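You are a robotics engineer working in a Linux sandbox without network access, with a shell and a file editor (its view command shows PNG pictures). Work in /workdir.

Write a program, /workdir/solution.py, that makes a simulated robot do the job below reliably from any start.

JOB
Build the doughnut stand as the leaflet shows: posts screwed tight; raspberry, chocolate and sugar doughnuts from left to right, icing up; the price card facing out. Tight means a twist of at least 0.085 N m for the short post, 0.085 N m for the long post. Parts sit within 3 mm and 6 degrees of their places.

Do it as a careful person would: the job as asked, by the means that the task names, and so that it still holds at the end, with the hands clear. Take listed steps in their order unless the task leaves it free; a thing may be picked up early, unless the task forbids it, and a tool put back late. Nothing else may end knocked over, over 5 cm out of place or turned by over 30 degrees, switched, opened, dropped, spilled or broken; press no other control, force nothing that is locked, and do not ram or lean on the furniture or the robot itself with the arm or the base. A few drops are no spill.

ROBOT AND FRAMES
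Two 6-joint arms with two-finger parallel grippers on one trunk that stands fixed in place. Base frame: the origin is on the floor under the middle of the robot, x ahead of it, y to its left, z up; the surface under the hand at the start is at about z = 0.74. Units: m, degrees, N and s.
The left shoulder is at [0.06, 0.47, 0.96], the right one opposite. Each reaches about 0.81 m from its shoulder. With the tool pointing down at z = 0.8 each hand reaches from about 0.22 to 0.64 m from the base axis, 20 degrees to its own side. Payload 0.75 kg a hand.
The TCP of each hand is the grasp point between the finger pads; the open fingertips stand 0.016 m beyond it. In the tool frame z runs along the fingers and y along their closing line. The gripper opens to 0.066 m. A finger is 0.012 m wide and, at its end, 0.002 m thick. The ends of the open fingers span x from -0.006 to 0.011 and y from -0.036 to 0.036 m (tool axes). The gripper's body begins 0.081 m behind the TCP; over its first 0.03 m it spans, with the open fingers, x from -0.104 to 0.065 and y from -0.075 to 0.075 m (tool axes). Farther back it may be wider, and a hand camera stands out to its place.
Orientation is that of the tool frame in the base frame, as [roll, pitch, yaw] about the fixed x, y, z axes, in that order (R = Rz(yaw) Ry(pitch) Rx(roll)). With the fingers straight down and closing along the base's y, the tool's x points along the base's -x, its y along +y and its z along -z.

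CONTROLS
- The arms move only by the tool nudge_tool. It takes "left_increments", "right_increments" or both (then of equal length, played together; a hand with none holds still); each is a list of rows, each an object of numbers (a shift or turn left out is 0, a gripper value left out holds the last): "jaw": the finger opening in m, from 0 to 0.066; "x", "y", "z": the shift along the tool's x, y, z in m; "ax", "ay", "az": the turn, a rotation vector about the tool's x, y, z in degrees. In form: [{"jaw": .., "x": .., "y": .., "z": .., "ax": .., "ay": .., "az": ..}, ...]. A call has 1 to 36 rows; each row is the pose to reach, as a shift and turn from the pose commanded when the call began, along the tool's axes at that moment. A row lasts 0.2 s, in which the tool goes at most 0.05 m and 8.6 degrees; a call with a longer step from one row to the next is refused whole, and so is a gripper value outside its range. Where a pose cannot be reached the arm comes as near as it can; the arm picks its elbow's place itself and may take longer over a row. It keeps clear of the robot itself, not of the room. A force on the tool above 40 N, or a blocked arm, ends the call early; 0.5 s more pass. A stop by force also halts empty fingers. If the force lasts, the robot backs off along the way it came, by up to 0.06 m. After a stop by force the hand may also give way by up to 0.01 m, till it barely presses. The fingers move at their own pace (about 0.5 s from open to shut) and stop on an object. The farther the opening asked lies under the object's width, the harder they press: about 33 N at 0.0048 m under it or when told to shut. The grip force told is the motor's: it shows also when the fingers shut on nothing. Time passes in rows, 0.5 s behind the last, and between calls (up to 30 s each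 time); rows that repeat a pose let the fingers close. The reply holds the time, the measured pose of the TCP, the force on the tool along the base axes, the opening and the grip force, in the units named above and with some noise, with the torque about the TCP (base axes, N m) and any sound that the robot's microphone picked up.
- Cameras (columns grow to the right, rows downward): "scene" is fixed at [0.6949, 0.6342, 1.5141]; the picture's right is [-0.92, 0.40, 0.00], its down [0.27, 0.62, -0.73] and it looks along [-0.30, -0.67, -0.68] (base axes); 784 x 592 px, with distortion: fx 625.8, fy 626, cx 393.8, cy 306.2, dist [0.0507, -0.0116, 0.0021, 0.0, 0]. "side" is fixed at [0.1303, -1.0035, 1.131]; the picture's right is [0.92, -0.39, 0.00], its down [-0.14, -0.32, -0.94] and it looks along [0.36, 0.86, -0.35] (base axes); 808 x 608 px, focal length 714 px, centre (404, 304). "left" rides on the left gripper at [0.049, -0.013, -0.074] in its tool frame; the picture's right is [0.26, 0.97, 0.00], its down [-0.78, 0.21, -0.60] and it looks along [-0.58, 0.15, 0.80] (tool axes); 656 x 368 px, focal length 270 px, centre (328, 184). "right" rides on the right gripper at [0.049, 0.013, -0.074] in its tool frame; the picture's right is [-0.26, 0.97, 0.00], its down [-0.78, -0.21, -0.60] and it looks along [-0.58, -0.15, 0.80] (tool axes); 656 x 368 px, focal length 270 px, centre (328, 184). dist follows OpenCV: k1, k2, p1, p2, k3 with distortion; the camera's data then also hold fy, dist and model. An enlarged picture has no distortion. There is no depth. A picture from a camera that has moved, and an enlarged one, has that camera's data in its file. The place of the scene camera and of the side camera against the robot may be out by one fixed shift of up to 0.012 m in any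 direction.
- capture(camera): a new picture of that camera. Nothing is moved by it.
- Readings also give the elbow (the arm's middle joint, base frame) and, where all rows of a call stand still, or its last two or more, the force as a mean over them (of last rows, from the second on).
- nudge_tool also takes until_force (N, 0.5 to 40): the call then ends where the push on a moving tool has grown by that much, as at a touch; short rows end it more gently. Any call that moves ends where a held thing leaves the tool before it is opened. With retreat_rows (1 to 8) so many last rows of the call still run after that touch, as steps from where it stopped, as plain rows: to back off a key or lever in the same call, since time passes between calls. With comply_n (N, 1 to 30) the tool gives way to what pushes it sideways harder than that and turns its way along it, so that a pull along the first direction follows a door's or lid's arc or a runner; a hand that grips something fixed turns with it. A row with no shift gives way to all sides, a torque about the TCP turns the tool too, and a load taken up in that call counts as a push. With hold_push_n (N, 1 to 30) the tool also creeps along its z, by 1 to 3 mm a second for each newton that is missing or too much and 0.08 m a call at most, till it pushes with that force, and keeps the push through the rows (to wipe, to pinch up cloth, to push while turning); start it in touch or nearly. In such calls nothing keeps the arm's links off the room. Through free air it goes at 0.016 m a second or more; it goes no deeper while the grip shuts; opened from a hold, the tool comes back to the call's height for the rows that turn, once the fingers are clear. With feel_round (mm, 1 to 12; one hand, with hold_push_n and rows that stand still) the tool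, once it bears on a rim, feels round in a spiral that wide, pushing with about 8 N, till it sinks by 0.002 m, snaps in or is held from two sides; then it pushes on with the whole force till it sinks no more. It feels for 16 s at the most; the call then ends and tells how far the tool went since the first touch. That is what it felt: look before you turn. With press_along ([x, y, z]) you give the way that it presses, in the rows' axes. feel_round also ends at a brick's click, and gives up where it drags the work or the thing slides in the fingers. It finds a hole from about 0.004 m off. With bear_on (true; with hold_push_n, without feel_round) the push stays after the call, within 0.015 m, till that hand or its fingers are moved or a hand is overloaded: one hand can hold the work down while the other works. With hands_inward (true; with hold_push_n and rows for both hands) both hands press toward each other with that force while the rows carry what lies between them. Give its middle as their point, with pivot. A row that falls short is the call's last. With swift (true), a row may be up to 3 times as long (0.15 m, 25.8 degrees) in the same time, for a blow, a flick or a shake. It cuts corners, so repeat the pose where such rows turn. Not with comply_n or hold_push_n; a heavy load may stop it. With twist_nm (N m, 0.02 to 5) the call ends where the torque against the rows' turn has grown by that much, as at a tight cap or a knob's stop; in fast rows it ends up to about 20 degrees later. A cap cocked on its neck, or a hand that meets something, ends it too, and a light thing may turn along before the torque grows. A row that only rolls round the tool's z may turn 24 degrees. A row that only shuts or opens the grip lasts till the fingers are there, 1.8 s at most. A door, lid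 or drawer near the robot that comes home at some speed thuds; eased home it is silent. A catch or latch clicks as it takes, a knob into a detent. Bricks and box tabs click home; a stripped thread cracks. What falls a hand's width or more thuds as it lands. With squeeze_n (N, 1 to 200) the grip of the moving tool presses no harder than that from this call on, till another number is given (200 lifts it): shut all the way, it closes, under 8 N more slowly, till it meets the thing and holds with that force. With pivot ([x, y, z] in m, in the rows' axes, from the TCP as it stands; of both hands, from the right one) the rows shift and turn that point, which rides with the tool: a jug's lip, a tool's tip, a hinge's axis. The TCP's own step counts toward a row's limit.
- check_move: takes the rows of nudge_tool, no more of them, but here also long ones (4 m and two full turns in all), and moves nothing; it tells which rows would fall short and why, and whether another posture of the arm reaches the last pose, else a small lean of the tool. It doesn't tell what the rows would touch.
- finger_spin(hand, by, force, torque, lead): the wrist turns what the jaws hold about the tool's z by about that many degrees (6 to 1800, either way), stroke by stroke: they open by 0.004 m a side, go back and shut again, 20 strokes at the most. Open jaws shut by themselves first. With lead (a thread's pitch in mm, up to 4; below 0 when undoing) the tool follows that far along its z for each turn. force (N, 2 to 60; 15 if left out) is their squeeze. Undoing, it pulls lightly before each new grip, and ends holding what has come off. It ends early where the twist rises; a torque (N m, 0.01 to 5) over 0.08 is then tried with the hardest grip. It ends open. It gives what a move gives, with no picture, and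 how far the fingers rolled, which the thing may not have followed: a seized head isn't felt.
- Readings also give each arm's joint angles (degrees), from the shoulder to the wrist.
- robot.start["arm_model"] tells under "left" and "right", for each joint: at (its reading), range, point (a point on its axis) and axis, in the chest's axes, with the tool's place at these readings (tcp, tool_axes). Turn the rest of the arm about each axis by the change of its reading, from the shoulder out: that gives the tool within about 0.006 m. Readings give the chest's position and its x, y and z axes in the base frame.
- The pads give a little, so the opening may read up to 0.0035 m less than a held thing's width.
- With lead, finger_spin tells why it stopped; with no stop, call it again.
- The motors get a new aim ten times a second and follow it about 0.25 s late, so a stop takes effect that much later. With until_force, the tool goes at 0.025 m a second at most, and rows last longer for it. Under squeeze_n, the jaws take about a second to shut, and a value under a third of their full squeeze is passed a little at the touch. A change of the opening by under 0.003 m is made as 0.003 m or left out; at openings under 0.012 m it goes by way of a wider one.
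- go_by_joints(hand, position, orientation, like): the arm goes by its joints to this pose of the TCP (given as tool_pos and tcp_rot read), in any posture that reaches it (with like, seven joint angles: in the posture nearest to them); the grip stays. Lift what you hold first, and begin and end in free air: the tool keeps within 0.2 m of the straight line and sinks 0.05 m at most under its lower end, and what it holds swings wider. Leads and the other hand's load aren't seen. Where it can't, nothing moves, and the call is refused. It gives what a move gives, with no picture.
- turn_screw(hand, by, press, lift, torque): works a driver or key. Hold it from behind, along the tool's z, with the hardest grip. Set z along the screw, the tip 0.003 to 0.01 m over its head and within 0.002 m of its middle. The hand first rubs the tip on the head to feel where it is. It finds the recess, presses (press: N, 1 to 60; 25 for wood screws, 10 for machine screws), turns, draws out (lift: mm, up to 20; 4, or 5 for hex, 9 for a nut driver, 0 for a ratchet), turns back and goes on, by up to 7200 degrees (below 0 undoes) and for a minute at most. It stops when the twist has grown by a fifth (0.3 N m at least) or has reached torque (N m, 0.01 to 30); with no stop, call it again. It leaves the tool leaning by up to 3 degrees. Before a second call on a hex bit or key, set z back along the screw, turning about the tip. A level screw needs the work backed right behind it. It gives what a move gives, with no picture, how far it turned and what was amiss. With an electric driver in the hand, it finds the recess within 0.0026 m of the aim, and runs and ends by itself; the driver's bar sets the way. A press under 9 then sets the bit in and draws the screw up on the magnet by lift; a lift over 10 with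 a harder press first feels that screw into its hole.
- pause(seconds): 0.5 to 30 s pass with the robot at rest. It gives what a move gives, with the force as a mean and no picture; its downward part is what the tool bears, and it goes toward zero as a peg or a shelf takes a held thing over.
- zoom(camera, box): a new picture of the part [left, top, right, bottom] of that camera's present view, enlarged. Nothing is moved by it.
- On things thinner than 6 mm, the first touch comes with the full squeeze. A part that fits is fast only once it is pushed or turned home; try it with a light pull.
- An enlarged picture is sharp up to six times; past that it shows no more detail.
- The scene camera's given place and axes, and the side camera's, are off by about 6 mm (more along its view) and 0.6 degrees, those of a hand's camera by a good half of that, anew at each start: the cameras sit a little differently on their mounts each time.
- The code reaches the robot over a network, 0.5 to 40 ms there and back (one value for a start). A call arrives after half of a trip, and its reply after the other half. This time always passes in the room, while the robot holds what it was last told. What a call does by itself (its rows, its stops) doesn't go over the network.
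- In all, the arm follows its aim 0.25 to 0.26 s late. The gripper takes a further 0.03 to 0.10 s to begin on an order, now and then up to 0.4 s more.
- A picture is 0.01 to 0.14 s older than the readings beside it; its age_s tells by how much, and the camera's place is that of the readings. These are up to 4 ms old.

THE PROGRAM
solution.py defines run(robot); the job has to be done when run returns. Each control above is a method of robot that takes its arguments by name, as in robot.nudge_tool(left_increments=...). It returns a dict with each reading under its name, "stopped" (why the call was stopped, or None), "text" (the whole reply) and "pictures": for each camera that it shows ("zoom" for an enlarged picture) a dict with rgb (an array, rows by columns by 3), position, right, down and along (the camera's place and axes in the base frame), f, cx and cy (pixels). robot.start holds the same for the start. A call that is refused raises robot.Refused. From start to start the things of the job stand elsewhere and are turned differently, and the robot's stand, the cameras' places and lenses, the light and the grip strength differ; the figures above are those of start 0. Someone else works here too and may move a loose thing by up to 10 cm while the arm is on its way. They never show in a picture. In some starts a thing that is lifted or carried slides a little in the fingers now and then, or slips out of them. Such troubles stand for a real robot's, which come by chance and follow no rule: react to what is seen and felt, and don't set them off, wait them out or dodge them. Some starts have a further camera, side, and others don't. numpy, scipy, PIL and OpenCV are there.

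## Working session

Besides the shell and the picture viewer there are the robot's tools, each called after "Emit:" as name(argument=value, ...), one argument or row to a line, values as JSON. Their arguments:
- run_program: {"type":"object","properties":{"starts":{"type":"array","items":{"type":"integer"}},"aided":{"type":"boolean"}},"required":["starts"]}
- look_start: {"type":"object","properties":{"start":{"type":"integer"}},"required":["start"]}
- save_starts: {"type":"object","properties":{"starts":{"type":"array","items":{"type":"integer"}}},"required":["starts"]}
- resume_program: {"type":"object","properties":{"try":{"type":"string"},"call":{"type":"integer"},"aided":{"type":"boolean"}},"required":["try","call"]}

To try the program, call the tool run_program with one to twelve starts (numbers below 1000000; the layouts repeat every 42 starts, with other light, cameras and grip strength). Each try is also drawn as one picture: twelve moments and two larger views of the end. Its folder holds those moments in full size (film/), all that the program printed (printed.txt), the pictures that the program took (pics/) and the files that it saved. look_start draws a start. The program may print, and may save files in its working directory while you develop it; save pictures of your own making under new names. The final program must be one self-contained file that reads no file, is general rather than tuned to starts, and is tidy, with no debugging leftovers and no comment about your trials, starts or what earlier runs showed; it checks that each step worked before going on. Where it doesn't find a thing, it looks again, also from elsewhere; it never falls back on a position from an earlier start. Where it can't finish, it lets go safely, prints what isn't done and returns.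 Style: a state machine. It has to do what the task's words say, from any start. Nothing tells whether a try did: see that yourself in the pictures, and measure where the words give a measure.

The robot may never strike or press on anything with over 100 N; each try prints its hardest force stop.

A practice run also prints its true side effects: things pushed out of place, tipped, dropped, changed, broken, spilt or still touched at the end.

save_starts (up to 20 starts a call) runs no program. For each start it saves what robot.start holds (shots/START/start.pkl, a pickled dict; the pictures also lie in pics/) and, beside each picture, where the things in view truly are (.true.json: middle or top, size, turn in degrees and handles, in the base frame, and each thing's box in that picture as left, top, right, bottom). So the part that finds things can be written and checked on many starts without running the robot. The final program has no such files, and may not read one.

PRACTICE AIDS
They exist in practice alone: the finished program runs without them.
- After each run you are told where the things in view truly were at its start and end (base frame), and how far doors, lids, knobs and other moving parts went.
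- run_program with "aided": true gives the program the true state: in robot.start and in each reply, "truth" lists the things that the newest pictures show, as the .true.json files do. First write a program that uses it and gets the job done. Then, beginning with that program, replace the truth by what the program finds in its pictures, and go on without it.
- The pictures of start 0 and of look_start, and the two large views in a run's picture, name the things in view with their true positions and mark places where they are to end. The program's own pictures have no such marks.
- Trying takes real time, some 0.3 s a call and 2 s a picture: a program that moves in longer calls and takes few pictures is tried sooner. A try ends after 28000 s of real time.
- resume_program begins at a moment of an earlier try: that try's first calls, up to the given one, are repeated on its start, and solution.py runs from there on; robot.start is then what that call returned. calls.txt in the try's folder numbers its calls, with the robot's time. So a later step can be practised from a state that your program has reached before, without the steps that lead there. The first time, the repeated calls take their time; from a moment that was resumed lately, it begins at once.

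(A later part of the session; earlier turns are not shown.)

View /workdir/out/a.png

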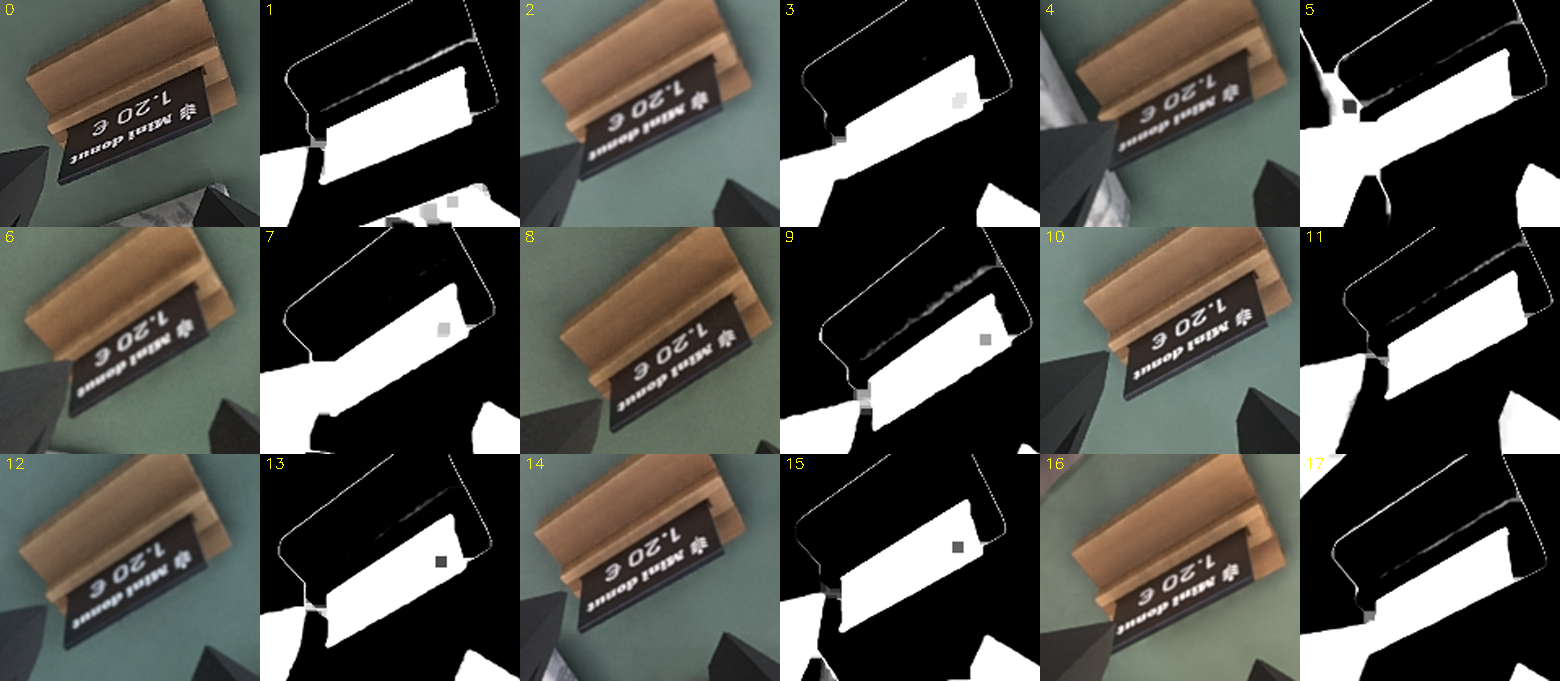

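```bash
cd /workdir; ls; ls src; wc -l src/*; cat dev/t130.py
```

```text
dev
out
pics
runs
shots
solution.py
src
src_037
src_041
src_049
src_054
src_055
start0
10_head.py
20_geom.py
30_arm.py
35_room.py
40_view.py
45_atlas.py
50_stand.py
55_calib.py
58_things.py
60_bench.py
65_plan.py
70_skills.py
80_machine.py
    41 src/10_head.py
    79 src/20_geom.py
   271 src/30_arm.py
   101 src/35_room.py
   201 src/40_view.py
   188 src/45_atlas.py
   136 src/50_stand.py
   100 src/55_calib.py
   202 src/58_things.py
   173 src/60_bench.py
   386 src/65_plan.py
   602 src/70_skills.py
   235 src/80_machine.py
  2715 total
from common import *
lib(globals())
ims=[]
for d in sorted(glob.glob('/workdir/runs/057*'))+['/workdir/runs/053_start49']:
    r=Run(d,globals())
    fits=[n for n in r.notes if n['what']=='fit' and n['thing']=='card'][:1]
    for n in fits:
        vs=[r.view(i) for i in n['views']]
        k=[j for j,e in enumerate(r.log) if e['kind']=='view' and e['index']==n['views'][0]][0]
        t=[x for x in r.log[k-1]['truth'] if x['name']=='price card'][0]
        true=pose(np.r_[t['centre'][:2],0.752],rot_z(t['yaw']));card=Thing('card',true)
        if true[:3,0]@n['guess'][:3,0]<0:true=true@pose(rotation=rot_z(180))
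        E=lambda P:np.r_[apply(inverse(true)@P,0.038*UP)*1e3-(0,0,38),to_twist(inverse(true)@P)[3:]]
        print(d[-11:],'guess',E(n['guess'])[:2],'old',E(n['found']),round(n['support'],2),end=' new')
        for sh in((0,0),(6,5),(-6,-5)):
            f,s=card.fit(vs,n['guess']@pose((sh[0]/1e3,sh[1]/1e3,0)),n['spread'],True)
            print('',E(f) if not sh[0] else E(f)[:2],round(s,2),end='')
        print()
        v=vs[1];m=v.project(card.middle[None])[0].astype(int);x0=max(m[0]-80,0);y0=max(m[1]-70,0)
        ims+=[v.rgb[y0:y0+140,x0:x0+160],rate_card(v)[0][y0:y0+140,x0:x0+160]]
sheet(ims,'a.png',6,260)
```

```bash
cd /workdir; cat src/58_things.py
```

```text
# ---------------------------------------------------------------- the loose parts
def post_shape(length):
    """The wooden part of a post, above its brass ferrule."""
    dome = [(POST_RADIUS * np.cos(a), length + POST_RADIUS * (np.sin(a) - 1)) for a in np.radians([0, 20, 40, 60, 80])]
    return lathe([(POST_RADIUS, FERRULE)] + dome, 32)


def rate_disc(view):
    return 1 - np.maximum(view.ground, ramp(view.light, 0.8, 1.1)), 1 - view.dark


def rate_ring(view):
    return 1 - view.ground, np.maximum(view.plain, view.dark)


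def rate_post(view):
    return view.warm * (1 - view.brass) * ramp(view.light, 0.25, 0.4), np.ones_like(view.warm)


def rate_card(view, lightest=0.95):
    """The card mirrors what is near it: grey at a glancing angle, and dark brown over its holder."""
    grey = ramp(view.light, lightest, lightest - 0.2) * (1 - view.ground) * ramp(view.warmth, 0.25, 0.15)
    body, width = np.maximum(grey, ramp(view.light, 0.56, 0.46) * view.warm), int(view.focal / 40) | 1
    return cv2.morphologyEx(body, cv2.MORPH_CLOSE, np.ones((width, width), np.uint8)), 1 - body


def rate_card_on_marble(view):
    return rate_card(view, 0.78)


def rate_rack(view):
    return view.warm, view.ground


DISC_SHAPE = lathe([(DISC_RADIUS, 0.0), (DISC_RADIUS, DISC_HEIGHT - 0.0008), (DISC_RADIUS - 0.0008, DISC_HEIGHT)])
# A doughnut's coating makes its outline sit a little high.
RING_SHAPE = lathe([(0.019 + 0.0095 * np.cos(a), 0.0015 + RING_HEIGHT / 2 * (1 + np.sin(a)))
                    for a in np.radians(np.arange(-90, 91, 15))])
CARD_SHAPE = block(np.r_[-CARD[:2] / 2, 0.0], np.r_[CARD[:2] / 2, CARD[2]])
RACK_SHAPE = block(np.r_[-RACK[:2] / 2, 0.002], np.r_[RACK[:2] / 2, RACK[2]])
# For each kind of part: its shape, its rating, its radius and height, its width in the grip, the squeeze it takes.
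KINDS = {"disc": (DISC_SHAPE, rate_disc, DISC_RADIUS, DISC_HEIGHT, (0.053, 0.061), 200),
         "card": (CARD_SHAPE, rate_card, CARD[1] / 2, CARD[2], (0.001, 0.005), 200)}
KINDS.update({name: (RING_SHAPE, rate_ring, RING_RADIUS, RING_HEIGHT, (0.044, 0.060), 3.0) for name in (*FLAVOURS, OVERTURNED)})
KINDS.update({name: (post_shape(length), rate_post, POST_RADIUS, length, (0.011, 0.016), 200)
              for name, length in POST_LENGTHS.items()})
PAD = 0.008 * UP    # where the pads hold a post or the card, in the tool frame


class Thing:
    """A part, with its origin in the middle of its foot."""

    def __init__(self, kind, frame):
        self.kind, self.pose = kind, frame
        self.moves = self.setbacks = 0
        self.shape, self.rate, self.radius, self.height, self.grip_range, self.squeeze = KINDS[kind]

    @property
    def place(self):
        return self.pose[:3, 3]

    @property
    def middle(self):
        return apply(self.pose, self.height / 2 * UP)

    @property
    def is_upright(self):
        return self.pose[2, 2] > np.cos(np.radians(15.0))

    @property
    def is_ring(self):
        return self.shape is RING_SHAPE

    @property
    def is_round(self):
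        return self.kind == "disc" or self.is_ring

    @property
    def open_jaw(self):
        return WIDE_OPEN if self.is_round else 0.036

    @property
    def release_jaw(self):
        return WIDE_OPEN if self.is_round else 2 * self.radius + 0.012

    def obstacle(self):
        if self.kind == "card":
            return prism(self.place, self.place[2] + self.height, (CARD[0] / 2, 0.0), self.radius, heading(self.pose[:3, 0]))
        axis = self.pose[:3, 2]
        slant = np.hypot(axis[0], axis[1])
        top = self.middle[2] + self.height / 2 * abs(axis[2]) + self.radius * slant
        return prism(self.middle, top, (self.height / 2 * slant, 0.0), self.radius, heading(axis))

    def grip_rotations(self, tilt):
        """The tool rotations with this tilt against the part's axis in which the pads lie square on it."""
        if self.kind == "card":
            return [tool_rotation(heading(self.pose[:3, 0]) + turn, tilt) for turn in (0, 180)]
        slant = np.eye(3) if self.is_upright else self.pose[:3, :3]
        return [slant @ tool_rotation(azimuth, tilt) for azimuth in range(0, 360, 10)]

    def grip_pose(self, rotation):
        """The tool pose with this rotation at which the pads lie on the part."""
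        if self.is_round:
            depth, gap = (0.004, 0.002) if self.kind == "disc" else (0.007, 0.003)
            tilt = np.radians(lean(rotation[:, 2] @ self.pose[:3, :3]))
            pad, height = FINGERTIP - depth * UP, gap + depth * np.cos(tilt) + 0.0055 * np.sin(tilt)
        elif self.is_upright:
            pad, height = PAD, self.height - (0.008 if self.kind == "card" else 0.012)
        else:
            pad, height = FINGERTIP - 0.0035 * UP, self.height - 0.016
        return pose(apply(self.pose, height * UP) - rotation @ pad, rotation)

    def in_grip(self, tool):
        """The part's pose in the tool frame once the pads have centred it and set it square."""
        held = inverse(tool) @ self.pose
        axis, across = held[:3, 2] * (1, 0, 1) / np.hypot(held[0, 2], held[2, 2]), np.array([0.0, np.sign(held[1, 1]), 0.0])
        height = (PAD - held[:3, 3]) @ axis
        foot = apply(held, height * UP) * (1, 0, 1) - height * axis
        return pose(foot, np.column_stack([np.cross(across, axis), across, axis]))

    def hull_points(self):
        """A few points all over the part, in its own frame."""
        if self.kind == "card":
            return block(CARD_SHAPE.min(0), CARD_SHAPE.max(0), 0.02)
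        return lathe([(self.radius, z) for z in np.linspace(0, self.height, int(self.height / 0.02) + 2)], 10)

    def is_clear(self, points):
        """Which points have an outline to go by: a disc's wall mirrors the ground, and holders hide a part's foot."""
        return points[:, 2] > (-1.0 if self.is_ring else {"disc": 0.007, "card": 0.014}.get(self.kind, 0.03))

    def fit(self, views, guess, spread, rough=True):
        """The part's pose and its support. A doughnut's topping makes its outline too ragged for a narrow search."""
        reaches = (0.012, 0.005, 0.003) if self.is_ring else (0.012, 0.005, 0.002, 0.0015)
        return fit_shape(views, self.shape, guess, spread, self.rate, reaches[0 if rough else 1:], keep=self.is_clear)

    def fit_fallen(self, views):
        """The pose and the support of a part that may lie on something or lean on it."""
        if not self.is_round:
            return self.fit(views, self.pose, (0.006, 0.006, 0.006, 8.0, 8.0, 0.01))
        guesses = [from_twist(np.r_[self.middle + rise * UP, slant, 0.0]) @ pose(-self.height / 2 * UP)
                   for rise in (0.0, 0.012) for slant in ((0, 0), (28, 0), (-28, 0), (0, 28), (0, -28))]
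        return max((self.fit(views, guess, (0.01, 0.01, 0.01, 15.0, 15.0, 0.01)) for guess in guesses), key=lambda fit: fit[1])

    def fit_held(self, view, held):
        """The part's pose in the tool frame and its support; between the pads it can only slide and swing."""
        def keep(points):
            return (self.kind != "disc") | self.is_clear(apply(inverse(held), points + PAD))

        shape, swings = apply(held, self.shape) - PAD, (0,)
        if self.is_ring:
            middle = shape.mean(0)
            shape = middle + (shape - middle) * (1.025, (view.opening + 0.0025) / (2 * RING_RADIUS), 1.0)
            spread = (0.0015, 0.0002, 0.0002, 0.03, 0.1, 0.01)
        elif self.kind == "disc":
            spread = (0.003, 0.001, 0.0005, 0.3, 0.6, 0.01)
        else:
            spread, swings = (0.002, 0.0005, 0.001, 1.0, 4.0, 1.0), (0, 6, -6, 12, -12, 18, -18, 26, -26, 34, -34)
        best, best_support = held, 0.0
        for swing in swings:
            found, support = fit_shape([view], shape, pose(PAD, rot_y(swing)), spread, self.rate, (0.006, 0.002, 0.001),
                                       frame=lambda _: view.arm.mount(), keep=keep)
            if support > best_support + 0.03:
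                best, best_support = found @ pose(-PAD) @ held, support
            if best_support > 0.9:
                break
        return best, best_support


def top_colours(views, frame):
    """The mean lightness, crimson and warmth of the top of a doughnut with this pose."""
    points, samples = apply(frame, lathe([(radius, 0.019) for radius in (0.014, 0.018, 0.022)], 36)), []
    for view in views:
        pixels = view.project(points)[None]
        ratings = view.light, view.crimson, view.warmth, 1.0
        samples.append([view.sample(rating * view.open, pixels).sum() for rating in ratings])
    *sums, count = np.sum(samples, axis=0)
    return np.array(sums) / max(count, 1.0)


def top_ring(view, foot, counts):
    """Seen from straight above a stack with this foot: how surely it shows, how many doughnuts it has, and the top one."""
    fits = [fit_shape([view], RING_SHAPE, shifted(foot, RING_HEIGHT * (count - 1) * UP), (0.004, 0.004, 0.02, 0.01, 0.01, 0.01),
                      rate_ring, (0.007, 0.003)) for count in counts]
    found, support = max(fits, key=lambda fit: fit[1])
    light, crimson, warmth = top_colours([view], found)
    if light < 0.7 and warmth < 0.3:
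        return support, 0, None
    count = max(1, round((found[2, 3] - foot[2, 3]) / RING_HEIGHT) + 1)
    return support, count, Thing(flavour_of(light, crimson, warmth), found)


def card_slide(view, held):
    """How far the held card has slid along its length, by the near end of its top edge; its faces only mirror."""
    end = np.sign(held[0, 0])
    steps = end * apply(inverse(held), PAD)[0] + np.arange(-0.014, 0.02, 0.0001)
    lines = [[(end * (CARD[0] / 2 + step), y, CARD[2]) for step in steps] for y in (-0.0006, 0.0, 0.0006)]
    light = view.sample(view.light, view.project(apply(held, lines), view.arm.mount())).mean(0)
    rise = ndimage.gaussian_filter1d(np.log(light + 0.15), 4, order=1)
    peaks = (rise >= ndimage.maximum_filter1d(rise, 15)) & (rise > 0.4 * rise.max())
    return end * steps[np.argmax(peaks)]
```

```bash
cd /workdir; cat src/70_skills.py
```

```text
# ---------------------------------------------------------------- looking, taking and putting
HOVER, CARD_HOVER = 0.035, 0.033
LEAST_SUPPORT = 0.45                    # the share of a part's outline that has to show where it is thought to be
PECKS = 0.001 * np.array([0.0, 1.4, -1.4, 0.0, 2.8, -2.8, 0.7, -0.7, 4.2, -4.2])
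CARD_TRIES = 0.001 * np.array([(0.0, 1.5), (0.0, 2.5), (0.8, 2.0), (-0.8, 2.0),     # beside the slot, and beyond its end
                               (1.6, 1.5), (-1.6, 1.5), (0.4, 3.0), (-0.4, 3.0)])
TIPPING_TILT, TIPPING_HEIGHT = -55, 0.056
TIGHT, POST_SQUEEZE = 0.085, 30         # N m, N
PROOF_TWISTS = 10 * (TIGHT,) + 3 * (0.07,) + 3 * (0.055,)   # a weak grip slips before the wrist feels the whole twist


class Fitter:
    """The two arms at the bench, and the moves that the job is made of."""

    def __init__(self, robot):
        self.arms = [Arm(robot, "left"), Arm(robot, "right")]
        self.bench = Bench()
        self.stand = self.bench.stand
        self.arm = self.arms[0]     # the arm at work; the other one is parked
        self.thing = None           # the part in its hand
        self.held = None            # that part's pose in the tool frame
        self.mishaps = []           # the last places where the hand lost, missed or tipped a part

    # ---- getting about
    def park(self, arm):
        place = np.r_[arm.shoulder[:2] + (0.20, -0.10 * arm.side), 1.05]
        goal = arm.joints_for(pose(place, tool_rotation(-20 * arm.side)))
        if np.abs(goal - arm.q).max() > 6:
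            travel(arm, goal, self.bench.obstacles() + [BLANKET], 0.22)

    def use(self, arm):
        for other in self.arms:
            if other is not arm:
                self.park(other)
        self.arm = arm

    def go(self, tool):
        travel(self.arm, self.arm.joints_for(tool), self.bench.obstacles())

    def back_off(self, way, most):
        """Draws the hand back the given way, as far as the arm can."""
        for distance in np.arange(most, 0.005, -0.01):
            path = self.arm.line_path(self.arm.tool, shifted(self.arm.tool, distance * way), 0.03)
            if path is not None:
                return self.arm.follow(path, learn=False)

    def look_at(self, target, distance, cover=(), **how):
        """A list with the view of the target from this far off, or an empty one if the arm cannot get there."""
        obstacles = self.bench.obstacles() + list(cover)
        goal = viewpoint(self.arm, np.asarray(target), distance, obstacles, **how)
        if goal is None:
            return []
        travel(self.arm, goal, obstacles)
        return [self.arm.look()]

    def look_around(self, target, distance, cover=(), tilt=10):
        """Views of the target from up to three sides."""
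        self.use(nearest_arm(self.arms, target))
        return [view for turn in (-60, 0, 60) for view in self.look_at(target, distance, cover, turn=turn, least_tilt=tilt)]

    # ---- finding things
    def survey(self, shift):
        """Looks the whole table over with both hands, calibrating them the first time."""
        views = []
        for arm in self.arms:
            self.use(arm)
            if arm.jaw < 0.06:
                self.park(arm)
                arm.grip(WIDE_OPEN)
            for x, y in SURVEY_SPOTS:
                views += self.look_at((x + shift[0], -arm.side * y + shift[1], TABLE), 0.38, [BLANKET])
            if arm not in self.stand.tips:
                views += self.calibrate(views)
        atlas, bench = Atlas(views), self.bench
        if bench.holder is not None:
            self.find_base(self.stand.pose, atlas)
        bench.read(atlas)
        if not all(bench.twists):
            for place in [bench.rack[:3, 3]] + [self.stand.place(STUDS[1])] * all(bench.built):
                views += self.look_around(place + 0.06 * UP, 0.24, [BLANKET], tilt=20)
            bench.read_posts(Atlas(views))
        if bench.unchecked is not None:
            self.read_stack(bench.unchecked)
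        for thing in bench.parts():
            doubtful = thing.kind == OVERTURNED or any(flat_distance(thing.place, place) < 0.07 for place in self.mishaps)
            if thing.is_round and (doubtful or not bench.lies_flat(thing)) and not self.study(thing) and doubtful:
                bench.things.remove(thing)
        self.search(views)

    def search(self, views):
        """Seeks the parts that are missing, with a closer look at the base, the last mishaps' places and the posts."""
        bench = self.bench
        kinds = [kind for kind in ("disc", *POST_LENGTHS, OVERTURNED) if bench.missing(kind)]
        for place in [self.stand.pose[:3, 3], *self.mishaps] if kinds else ():
            views = views + self.look_around(place, 0.27, [BLANKET], tilt=0)
        for kind in kinds:
            for _ in range(bench.missing(kind)):
                if not any(self.study(thing) and bench.adopt(thing) for thing in bench.seek(kind, views)):
                    break
        for stud in range(3) if bench.missing(OVERTURNED) and all(bench.twists) else ():
            self.read_stack(stud)

    def note_mishap(self):
        self.mishaps = self.mishaps[-1:] + [np.r_[apply(self.arm.tool, 0.02 * UP)[:2], TABLE + 0.02]]

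    def study(self, thing):
        """Finds from several sides how a part lies that may lean on something; tells whether it shows clearly."""
        views = self.look_around(thing.middle, 0.2)
        found, support = thing.fit_fallen(views)
        if support < LEAST_SUPPORT:
            return False
        middle = apply(found, thing.height / 2 * UP)
        thing.pose = pose(np.r_[middle[:2], self.bench.floor_at(middle)])
        sunken = max(thing.place[2] + min(thing.height / 2, thing.radius) - middle[2], 0.0) * UP
        found, middle = shifted(found, sunken), middle + sunken
        is_free = lean(found[:3, 2]) < 3.0 or thing.is_round and self.bench.lies_flat(thing)
        if not is_free or abs(middle[2] - thing.middle[2]) > 0.005:
            thing.pose = found
        if thing.is_ring:
            thing.kind = flavour_of(*top_colours(views, found))
        return True

    def calibrate(self, views):
        guess, score = spot_slab(Atlas(views)) if self.stand.pose is None else (self.stand.pose, 1.0)
        if score < 0.3:
            raise Setback("the base is not in sight")
        obstacles, views = self.bench.obstacles(), []
        for q in calibration_poses(self.arm, guess, obstacles, 8):
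            travel(self.arm, q, obstacles)
            views.append(self.arm.look())
        self.stand.calibrate_on(views, guess)
        return views

    def find_base(self, guess, atlas=None):
        """Measures the base's pose anew, from several sides if need be."""
        if atlas is not None:
            spotted, score = spot_slab(atlas)
            guess = spotted if score > 0.3 else guess
        for distance, turn in ((0.28, 0), (0.34, 70), (0.34, -70), (0.40, 0), (0.22, 35), (0.22, -35)):
            for view in self.look_at(guess[:3, 3], distance, [BLANKET], turn=turn):
                found = self.stand.locate(view, guess)
                if found is not None:
                    self.stand.pose = levelled(found, MARBLE)
                    return
        raise Setback("the base is not in sight")

    def see_base(self, view):
        """The base's pose from this view or, if that shows too little of it, from another look and back here."""
        seen, q, known = self.stand.track(view), self.arm.q, self.stand.pose
        if seen is not None:
            return seen
        glance = plan_glance(self.arm, self.bench)
        if glance is not None:
            self.go(glance)
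            seen = self.stand.track(self.arm.look())
        if seen is None:
            self.find_base(known)
            seen = self.stand.pose
            if np.max(flat_distance(apply(known, STUDS), apply(seen, STUDS))) > 0.004:
                raise Setback("the base is not where it was")
        travel(self.arm, q, self.bench.obstacles())
        return seen

    def measure(self, thing, views, rough):
        """Fits a part to the views; gives how far from its last known place it lies."""
        if thing.is_round and self.bench.lies_flat(thing):
            thing.pose = pose(np.r_[thing.place[:2], self.bench.floor_at(thing.place)])
            spread = (0.01, 0.01, 0.0001, 0.01, 0.01, 0.01)
        elif thing.is_round:
            spread = (0.01, 0.01, 0.0005, 1.0, 1.0, 0.01)
        elif thing.kind == "card":
            spread = (0.01, 0.01, 0.001, 3.0, 0.5, 6.0)
        else:
            spread = (0.006, 0.006, 0.0015, 2.0, 2.0, 0.01)
        found, support = thing.fit(views, thing.pose, spread, rough)
        if support < LEAST_SUPPORT:
            raise Setback(f"the {thing.kind} is not where it was")
        moved, thing.pose = flat_distance(found[:3, 3], thing.place), found
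        return moved

    def measure_held(self, view):
        """Looks how the part lies in the fingers; gives by how much (degrees) it has swung there."""
        if self.thing.kind == "card":
            return 0.0
        found, support = self.thing.fit_held(view, self.held)
        if support < 0.5:
            return 0.0
        swing = lean(found[:3, 2] @ self.held[:3, :3])
        self.hold(self.thing, found)
        return swing

    # ---- taking and letting go
    def hold(self, thing, held):
        self.thing, self.held = thing, held
        self.arm.load = None if thing is None else apply(held, thing.hull_points())

    def is_gripping(self, thing):
        return thing.grip_range[0] < self.arm.opening < thing.grip_range[1]

    def close_on(self, thing):
        self.arm.grip(0.0, thing.squeeze, rows=9 if thing.is_ring else 5)
        if not self.is_gripping(thing):
            self.arm.grip(thing.open_jaw)
            raise Setback(f"the fingers missed the {thing.kind}")
        self.hold(thing, thing.in_grip(self.arm.tool))

    def pick(self, arm, thing, rotation):
        """Takes a part and lifts it; False if it lay elsewhere than thought, so that the grip needs a new plan."""
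        self.use(arm)
        arm.jaw, views, known = thing.open_jaw, [], thing.pose
        if not thing.is_round:
            facing = heading(thing.pose[:3, 1]) if thing.kind == "card" else arm.bearing(thing.place)
            for aside in (0, 50) if thing.kind == "card" else (50,):
                views += self.look_at(apply(thing.pose, 0.7 * thing.height * UP), 0.17, least_tilt=10,
                                      turn=wrap(arm.bearing(thing.place) - facing + aside))
        self.go(thing.grip_pose(rotation) @ pose((0.0, 0.0, -APPROACH)))
        views.append(arm.look())
        if self.measure(thing, views, rough=True) > 0.008:
            return False
        if thing.kind == "card":
            rotation = rot_z(heading(thing.pose[:3, 0]) - heading(known[:3, 0])) @ rotation
        arm.line(thing.grip_pose(rotation) @ pose((0.0, 0.0, -0.028)))
        self.measure(thing, views[:-1] + [arm.look()], rough=False)
        grip = thing.grip_pose(rotation)
        arm.line(grip @ pose((0.0, 0.0, -0.008)), 0.03)
        arm.line(grip, 0.01)
        arm.settle(grip, level=0.001, tries=3)
        self.close_on(thing)
        self.bench.things.remove(thing)
        arm.line(shifted(arm.tool, (0.025 if thing.is_round else 0.038) * UP), 0.03)
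        self.check_hold()
        self.measure_held(arm.look())
        return True

    def check_hold(self):
        if not self.is_gripping(self.thing):
            raise Setback(f"the {self.thing.kind} slipped out of the fingers")

    def let_go(self):
        """Opens the fingers and draws the hand back."""
        self.arm.grip(self.thing.release_jaw, self.thing.squeeze, rows=4)
        self.hold(None, None)
        self.arm.line(self.arm.tool @ pose((0.0, 0.0, -0.035)))

    def lower(self, entry, depth, point=None, give=0.0033):
        """Lowers the hand from above the entry pose till it is depth under it or held up; gives how far under it got."""
        arm, point = self.arm, self.held[:3, 3] if point is None else point
        arm.line(shifted(entry, 0.008 * UP), 0.03)
        arm.line(shifted(entry, 0.002 * UP), 0.01)
        arm.settle(shifted(entry, 0.002 * UP), point, level=0.0005)
        return self.press(entry, 0.0005, depth, point, 0.0015, give)

    def press(self, entry, start, depth, point, step, give=0.0033):
        for aim in np.r_[np.arange(start, depth, step), depth]:
            self.arm.line(shifted(entry, -aim * UP), 0.012, learn=False)
            sunk = apply(entry, point)[2] - apply(self.arm.tool, point)[2]
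            if aim - sunk > give:
                break
        self.check_hold()
        return sunk

    def play(self, tool, point):
        """How far a point of the held part follows when the hand is moved to and fro along its closing line."""
        places = []
        for side in (1, -1, 0):
            self.arm.line(tool @ pose((0.0, 0.003 * side, 0.0)), 0.012, learn=False)
            places.append(apply(self.arm.tool, point))
        return abs((places[0] - places[1]) @ tool[:3, 1])

    # ---- moving things on the table
    def set_down(self, spot):
        tool = plan_put(self.arm, self.bench, self.thing, self.held, spot, HOVER, on_stand=False, caution=0.3)[1]
        if tool is None:
            raise Setback(f"there is no room to set the {self.thing.kind} down")
        self.go(shifted(tool, HOVER * UP))
        self.check_hold()
        self.arm.line(shifted(tool, 0.008 * UP), 0.03)
        self.press(tool, -0.003, 0.0, self.held[:3, 3], 0.003)
        self.thing.pose = levelled(self.arm.tool @ self.held, spot[2, 3])
        self.thing.moves += 1
        self.bench.things.insert(0, self.thing)
        self.let_go()

    def put_aside(self):
        """Sets the held part down on a free spot, so that it can be taken with a better grip."""
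        spots = Spots(self.bench, self.thing, nearest_arm(self.arms, self.stand.pose[:3, 3]))
        spot = spots.best(self.arm, self.held, tries=30)[1]
        if spot is None:
            raise Setback(f"there is no spot for the {self.thing.kind}")
        self.set_down(spot)

    def tip_over(self):
        """Swings a doughnut that was taken at a slant past the upright, and lets it tip on to its other side."""
        self.held = inverse(pose(TIPPING_HEIGHT * UP, tool_rotation(0, TIPPING_TILT)))
        self.put_aside()
        self.note_mishap()

    def free_hand(self):
        """Sets down whatever the hand still holds: the card on its holder, any other part on a free spot."""
        if self.thing is not None and self.is_gripping(self.thing):
            self.back_off(UP, 0.12)
            if self.thing.kind == "card":
                self.set_down(self.bench.holder @ pose((0.0, 0.0, HOLDER_FLOOR)))
            else:
                self.put_aside()

    def ferry(self, thing, arm, rotation, spot):
        """Moves a part to a spot, having seen that the spot is bare."""
        self.use(arm)
< truncated lines 310-319 >
...able by one of its studs."""
        self.use(arm)
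        arm.jaw, before = 0.03, self.stand.pose
        self.go(shifted(grip, 0.05 * UP))
        grip = self.see_base(arm.look()) @ inverse(before) @ grip
        arm.line(shifted(grip, 0.008 * UP), 0.03)
        arm.line(grip, 0.01)
        arm.settle(grip, tries=3)
        arm.grip(0.0, rows=5)
        arm.haul(shift)
        arm.grip(0.0, rows=2)
        made = arm.tool[:3, 3] - grip[:3, 3]
        arm.grip(0.03)
        arm.line(shifted(arm.tool, 0.04 * UP))
        stud = min(STUDS, key=lambda stud: flat_distance(apply(before, stud), grip[:3, 3]))
        centres, turns = dragged(planar(before[:3, 3]), planar(before[:3, 0]), planar(stud), planar(made) / DRAG_STEP / 20)
        self.stand.pose = pose((centres[-1].real, centres[-1].imag, MARBLE), rot_z(np.angle(turns[-1], deg=True)))
        self.find_base(self.stand.pose)
        if np.max(flat_distance(apply(before, STUDS), self.stand.place(STUDS))) < 0.005:
            raise Setback("the base does not follow the pull")

    # ---- fitting the parts
    def plan_seat(self, local, hover):
        return plan_put(self.arm, self.bench, self.thing, self.held, self.stand.pose @ pose(local), hover, caution=0.3)

    def hover_over(self, local, hover):
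        """Brings the held part over its place on the stand and looks; gives the part's pose there, as now seen."""
        for _ in range(3):
            tool = self.plan_seat(local, hover)[1]
            if tool is None:
                raise Setback(f"there is no room to fit the {self.thing.kind}")
            seat = inverse(self.stand.pose) @ tool @ self.held
            self.go(shifted(tool, (hover + local[2] - seat[2, 3]) * UP))
            self.check_hold()
            view = self.arm.look()
            if self.measure_held(view) < 2.5:
                break
        return self.see_base(view) @ seat

    def seek_stud(self, entry, depth, caught, give):
        """Lowers the held part on to a stud, wiping to and fro if it is held up; gives how far it sank."""
        point = self.held[:3, 3]
        sunk = self.lower(entry, depth, give=give)
        if sunk < caught:
            self.play(shifted(entry, -(sunk + 0.002) * UP), point)
            sunk = self.press(entry, sunk + 0.002, max(depth, sunk + 0.002), point, 0.0015, give)
        return sunk

    def fit_disc(self, stud):
        for peck in PECKS:
            seat = self.hover_over(STUDS[stud], STUD_HEIGHT + 0.02)
            entry = shifted(seat, STUD_HEIGHT * UP) @ inverse(self.held) @ pose((peck, 0.0, 0.0))
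            if (self.seek_stud(entry, 0.0065, 0.004, 0.0033) > 0.004
                    and self.press(entry, 0.009, STUD_HEIGHT, self.held[:3, 3], 0.003) > 0.013):
                self.bench.built[stud].append("disc")
                self.let_go()
                return
            self.arm.line(shifted(entry, 0.01 * UP), 0.02, learn=False)
        raise Setback("the disc does not go on to its stud")

    def stands_over(self, seat):
        """Whether the held part shows upright and over this place."""
        self.measure_held(self.arm.look())
        part = self.arm.tool @ self.held
        return flat_distance(part[:3, 3], seat[:3, 3]) < 0.0045 and lean(part[:3, 2]) < 6.0

    def stand_post(self, stud):
        """Sets a post on its stud, where the thread begins."""
        for peck in PECKS:
            seat = self.hover_over(STUDS[stud] + THREAD_START * UP, 0.024)
            entry = shifted(seat, (STUD_HEIGHT - THREAD_START) * UP) @ inverse(self.held)
            entry = shifted(entry, peck * np.cross(entry[:3, 1], UP))
            sunk = self.seek_stud(entry, 0.008, 0.003, 0.0026)
            if (0.0005 < sunk < 0.006 and self.play(shifted(entry, (0.0012 - sunk) * UP), self.held[:3, 3]) < 0.0018
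                    and self.press(entry, sunk + 0.001, sunk + 0.001, self.held[:3, 3], 0.0015) > sunk - 0.002
                    and self.stands_over(seat)):
                self.bench.built[stud].append(self.thing.kind)
                self.let_go()
                return
            self.arm.line(shifted(entry, 0.01 * UP), 0.02, learn=False)
        raise Setback("the post does not go on to its stud")

    def take_post(self, place):
        """Opens the fingers, turns the wrist all the way back, and grips the post afresh; gives where it holds it."""
        arm = self.arm
        arm.grip(0.03, rows=4)
        arm.settle(pose(place, tool_rotation(heading(-arm.tool[:3, 0]))), level=0.002, height=0.003, tries=2)
        arm.roll(-150 - arm.side * arm.q[5])
        arm.settle(pose(place, tool_rotation(heading(-arm.tool[:3, 0]))), level=0.001, height=0.0015, tries=3)
        arm.grip(0.0, POST_SQUEEZE, rows=5)
        if not 0.011 < arm.opening < 0.016:
            raise Setback("the fingers missed the post on its stud")
        return np.r_[place[:2], arm.tool[2, 3]]

    def bear_on_post(self, gripped, depth):
        """Presses the post lightly on to its thread, which otherwise may not bite."""
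        self.arm.line(pose(gripped - depth * UP, tool_rotation(heading(-self.arm.tool[:3, 0]))), 0.012, learn=False)

    def reach_for_post(self, stud):
        """Brings the open fingers round the top of a post that stands on its stud; gives the tool's place."""
        post = Thing(POSTS[stud], self.stand.pose @ pose(STUDS[stud] + THREAD_START * UP))
        self.use(nearest_arm(self.arms, post.place))
        arm, obstacles = self.arm, self.bench.obstacles()
        arm.jaw = post.open_jaw
        grips = [post.grip_pose(tool_rotation(arm.bearing(post.place) + turn)) for turn in range(-140, 141, 20)]
        above = cheapest((awkwardness(arm, [tool], arm.jaw, obstacles) + 6 * unseen_marble(arm, tool, self.stand), tool)
                         for tool in (shifted(grip, 0.03 * UP) for grip in grips))[1]
        if above is None:
            raise Setback("no hand can stand upright over the post")
        self.go(above)
        view = arm.look()
        post.pose = self.see_base(view) @ pose(STUDS[stud] + THREAD_START * UP)
        place = post.grip_pose(above[:3, :3])[:3, 3] - 0.005 * UP
        self.measure(post, [view], rough=True)
        arm.line(pose(place, above[:3, :3]), 0.03)
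        return place

    def tighten(self, stud):
        """Runs a post down its thread, twists it till the fingers slip, and measures the twist that it withstands."""
        place, bench = self.reach_for_post(stud), self.bench
        arm = self.arm
        while bench.turns[stud] < THREAD_TURNS:
            gripped = self.take_post(place - bench.turns[stud] * THREAD_PITCH * UP)
            self.bear_on_post(gripped, 0.0015)
            for _ in range(4):
                arm.roll(75)
                if arm.tool[2, 3] < gripped[2] + 0.0008:
                    bench.turns[stud] += 75 / 360
                else:
                    self.bear_on_post(gripped, 0.003)
                if bench.turns[stud] > THREAD_TURNS or flat_distance(arm.tool[:3, 3], place) > 0.004:
                    break
        place = place - THREAD_TURNS * THREAD_PITCH * UP
        for twist in PROOF_TWISTS:
            self.take_post(place)
            if not arm.roll(50, pace=5, twist_nm=twist):
                bench.twists[stud] = twist
                break
        for _ in range(3):
            self.take_post(place)
            arm.roll(35, pace=2.5)
        arm.grip(0.036, rows=4)
        arm.line(pose(place + 0.04 * UP, arm.tool[:3, :3]))
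        if not bench.twists[stud]:
            raise Setback("the post does not come tight")

    def ring_seat(self, stud):
        """Where on the stand the next doughnut is to lie, and how far over that it clears the post."""
        height = self.bench.stack_top(stud) - MARBLE
        return STUDS[stud] + height * UP, DISC_HEIGHT + POST_LENGTHS[POSTS[stud]] - height

    def lay_ring(self, stud, place):
        """Lets the held doughnut go a little over this place, centred as well as the arm can."""
        rotation = self.arm.tool[:3, :3]
        tool = pose(place + 0.003 * UP - rotation @ self.held[:3, 3], rotation)
        self.arm.line(tool, 0.012)
        self.arm.settle(tool, self.held[:3, 3], level=0.0006, height=0.002, tries=6)
        self.check_hold()
        self.bench.built[stud].append(self.thing.kind)
        self.let_go()

    def thread_ring(self, stud):
        local, over = self.ring_seat(stud)
        seat = self.hover_over(local, over + 0.015)
        tool = pose(seat[:3, 3] - self.arm.tool[:3, :3] @ self.held[:3, 3], self.arm.tool[:3, :3])
        entry = shifted(tool, (MARBLE + local[2] + over + 0.004 - seat[2, 3]) * UP)
        self.arm.line(entry, 0.02)
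        self.arm.settle(entry, self.held[:3, 3], level=0.001, height=0.002, tries=3)
        self.arm.line(shifted(tool, 0.014 * UP), 0.035)
        self.lay_ring(stud, seat[:3, 3])

    def read_stack(self, stud):
        """Counts the doughnuts on a post from straight above; gives the top one, with its pose on the stand.

        Where a view is unclear or shows something else than expected, it takes further ones.
        """
        built, readings = self.bench.built[stud], []
        eye, known = self.stand.place(STUDS[stud] + (DISC_HEIGHT + POST_LENGTHS[POSTS[stud]] + 0.105) * UP), len(built) - 2
        expected = known, FLAVOURS[stud] if known else None
        for arm, tool in plan_overhead(self.arms, self.bench, eye, self.arm):
            self.use(arm)
            arm.jaw = WIDE_OPEN
            self.go(tool)
            view = arm.look()
            base = self.see_base(view)
            foot = base @ pose(STUDS[stud] + DISC_HEIGHT * UP)
            support, count, ring = top_ring(view, foot, range(max(1, known - 1), known + 2))
            if ring is not None:
                ring.pose = levelled(inverse(base) @ ring.pose, DISC_HEIGHT + RING_HEIGHT * (count - 1))
            readings.append((support, (count, ring and ring.kind), ring))
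            clear = [seen for support, seen, _ in readings if support > 0.75]
            if expected in clear or len(clear) > len(set(clear)):
                break
        support, seen, ring = max(readings, key=lambda reading: reading[0] + 0.2 * (reading[1] == expected),
                                  default=(0.0, None, None))
        if support < LEAST_SUPPORT:
            raise Setback("the doughnut on the post does not show clearly")
        built[2:] = [FLAVOURS[stud]] * seen[0]
        if seen != expected:
            self.bench.unchecked = stud
        return ring

    def retake_ring(self, stud, ring):
        """Grips the top doughnut of a stack, given its pose on the stand; gives the base's pose as seen from there."""
        built, local = self.bench.built[stud], ring.pose
        ring.pose = self.stand.pose @ local
        built.pop()
        plan = plan_regrip(self.arms, self.bench, ring, self.arm)
        built.append(ring.kind)
        if plan is None:
            return None
        arm, grip = plan
        self.use(arm)
        arm.jaw = WIDE_OPEN
        self.go(grip @ pose((0.0, 0.0, -0.04)))
        base = self.see_base(arm.look())
        grip, ring.pose = shifted(grip, apply(base, local[:3, 3]) - ring.place), base @ local
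        arm.line(grip @ pose((0.0, 0.0, -0.008)), 0.03)
        arm.line(grip, 0.01)
        arm.settle(grip, level=0.001, height=0.0015, tries=4)
        self.close_on(ring)
        built.pop()
        return base

    def check_card(self):
        """Looks whether the card sits home in its slot; if it stands there awry, it is to be taken from there."""
        card, bench, cameras = Thing("card", self.stand.pose @ pose(SLOT)), self.bench, {}
        seen, support, bench.card_in_slot = pose(SLOT), 0.0, True
        for arm, tool in plan_facing(self.arms, bench, card, self.arm)[:3]:
            self.use(arm)
            arm.jaw = WIDE_OPEN
            self.go(tool)
            view = arm.look()
            base = self.stand.track(view)
            cameras[view] = inverse(self.stand.pose if base is None else base) @ view.pose
            seen, support = fit_shape(list(cameras), CARD_SHAPE, pose(SLOT), (0.002, 0.001, 0.003, 3.0, 3.0, 1.0),
                                      rate_card_on_marble, (0.005, 0.002, 0.0015), cameras.get, keep=card.is_clear)
            if support > 0.7 and seen[2, 3] < SLOT[2] + 0.002 and lean(seen[:3, 2]) < 4.0:
                break
        card.pose = self.stand.pose @ seen
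        bench.card_in_slot = support > LEAST_SUPPORT and card.place[2] < MARBLE + 0.003 and lean(card.pose[:3, 2]) < 6.0
        if support > LEAST_SUPPORT:
            bench.things = [card] * (not bench.card_in_slot) + [thing for thing in bench.things if thing.kind != "card"]

    def square_card(self):
        """Presses the card's lower edge on to the marble, which sets it square in the fingers, and sees how it then lies."""
        arm, places = self.arm, [SLOT + (x, 0.003, 0.0) for x in STUDS[::2, 0]]
        place = cheapest((self.plan_seat(place, 0.02)[0], place) for place in places)[1]
        if place is None:
            raise Setback("there is no room to set the card square")
        seat = self.hover_over(place, 0.02)
        self.press(seat @ inverse(self.held), -0.008, 0.008, PAD, 0.003, give=0.0045)
        self.thing.pose = levelled(arm.tool @ self.held, seat[2, 3])
        held = self.thing.in_grip(arm.tool)
        arm.line(shifted(arm.tool, 0.018 * UP), 0.02, learn=False)
        self.hold(self.thing, held @ pose((card_slide(arm.look(), held), 0.0, 0.0)))

    def insert_card(self):
        """Puts one corner into the slot first, slides it to the slot's end, and then lets the card down level."""
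        arm = self.arm
        for aside, beyond in CARD_TRIES:
            self.square_card()
            mouth = shifted(self.hover_over(SLOT, CARD_HOVER), BRASS[2] * UP)
            end = np.sign((arm.shoulder - mouth[:3, 3]) @ mouth[:3, 0])
            corner, middle = np.array([end * CARD[0] / 2, 0.0, 0.0]), self.held[:3, 3]

            def tool(outward, depth, slant):
                card = mouth @ pose(corner + (end * outward, aside, -depth), rot_y(end * slant)) @ pose(-corner)
                return card @ inverse(self.held)

            if self.lower(tool(-0.0025, 0.0, 7.0), 0.0055, apply(self.held, corner)) > 0.0025:
                for slant in (7.0, 4.0, 2.0, 0.0):
                    arm.line(tool(beyond, 0.006, slant), 0.01, learn=False)
                level = tool(0.0, 0.0, 0.0)
                if (self.press(level, 0.006, 0.009, middle, 0.0015, 0.004) > 0.005
                        and self.play(tool(0.0, 0.0085, 0.0), middle) < 0.004
                        and self.press(level, 0.009, BRASS[2] + 0.001, middle, 0.0015, 0.0045) > BRASS[2] - 0.0025):
                    self.bench.card_in_slot = True
                    self.let_go()
                    return
            arm.line(shifted(arm.tool, 0.02 * UP), 0.02, learn=False)
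        raise Setback("the card does not go into its slot")
```

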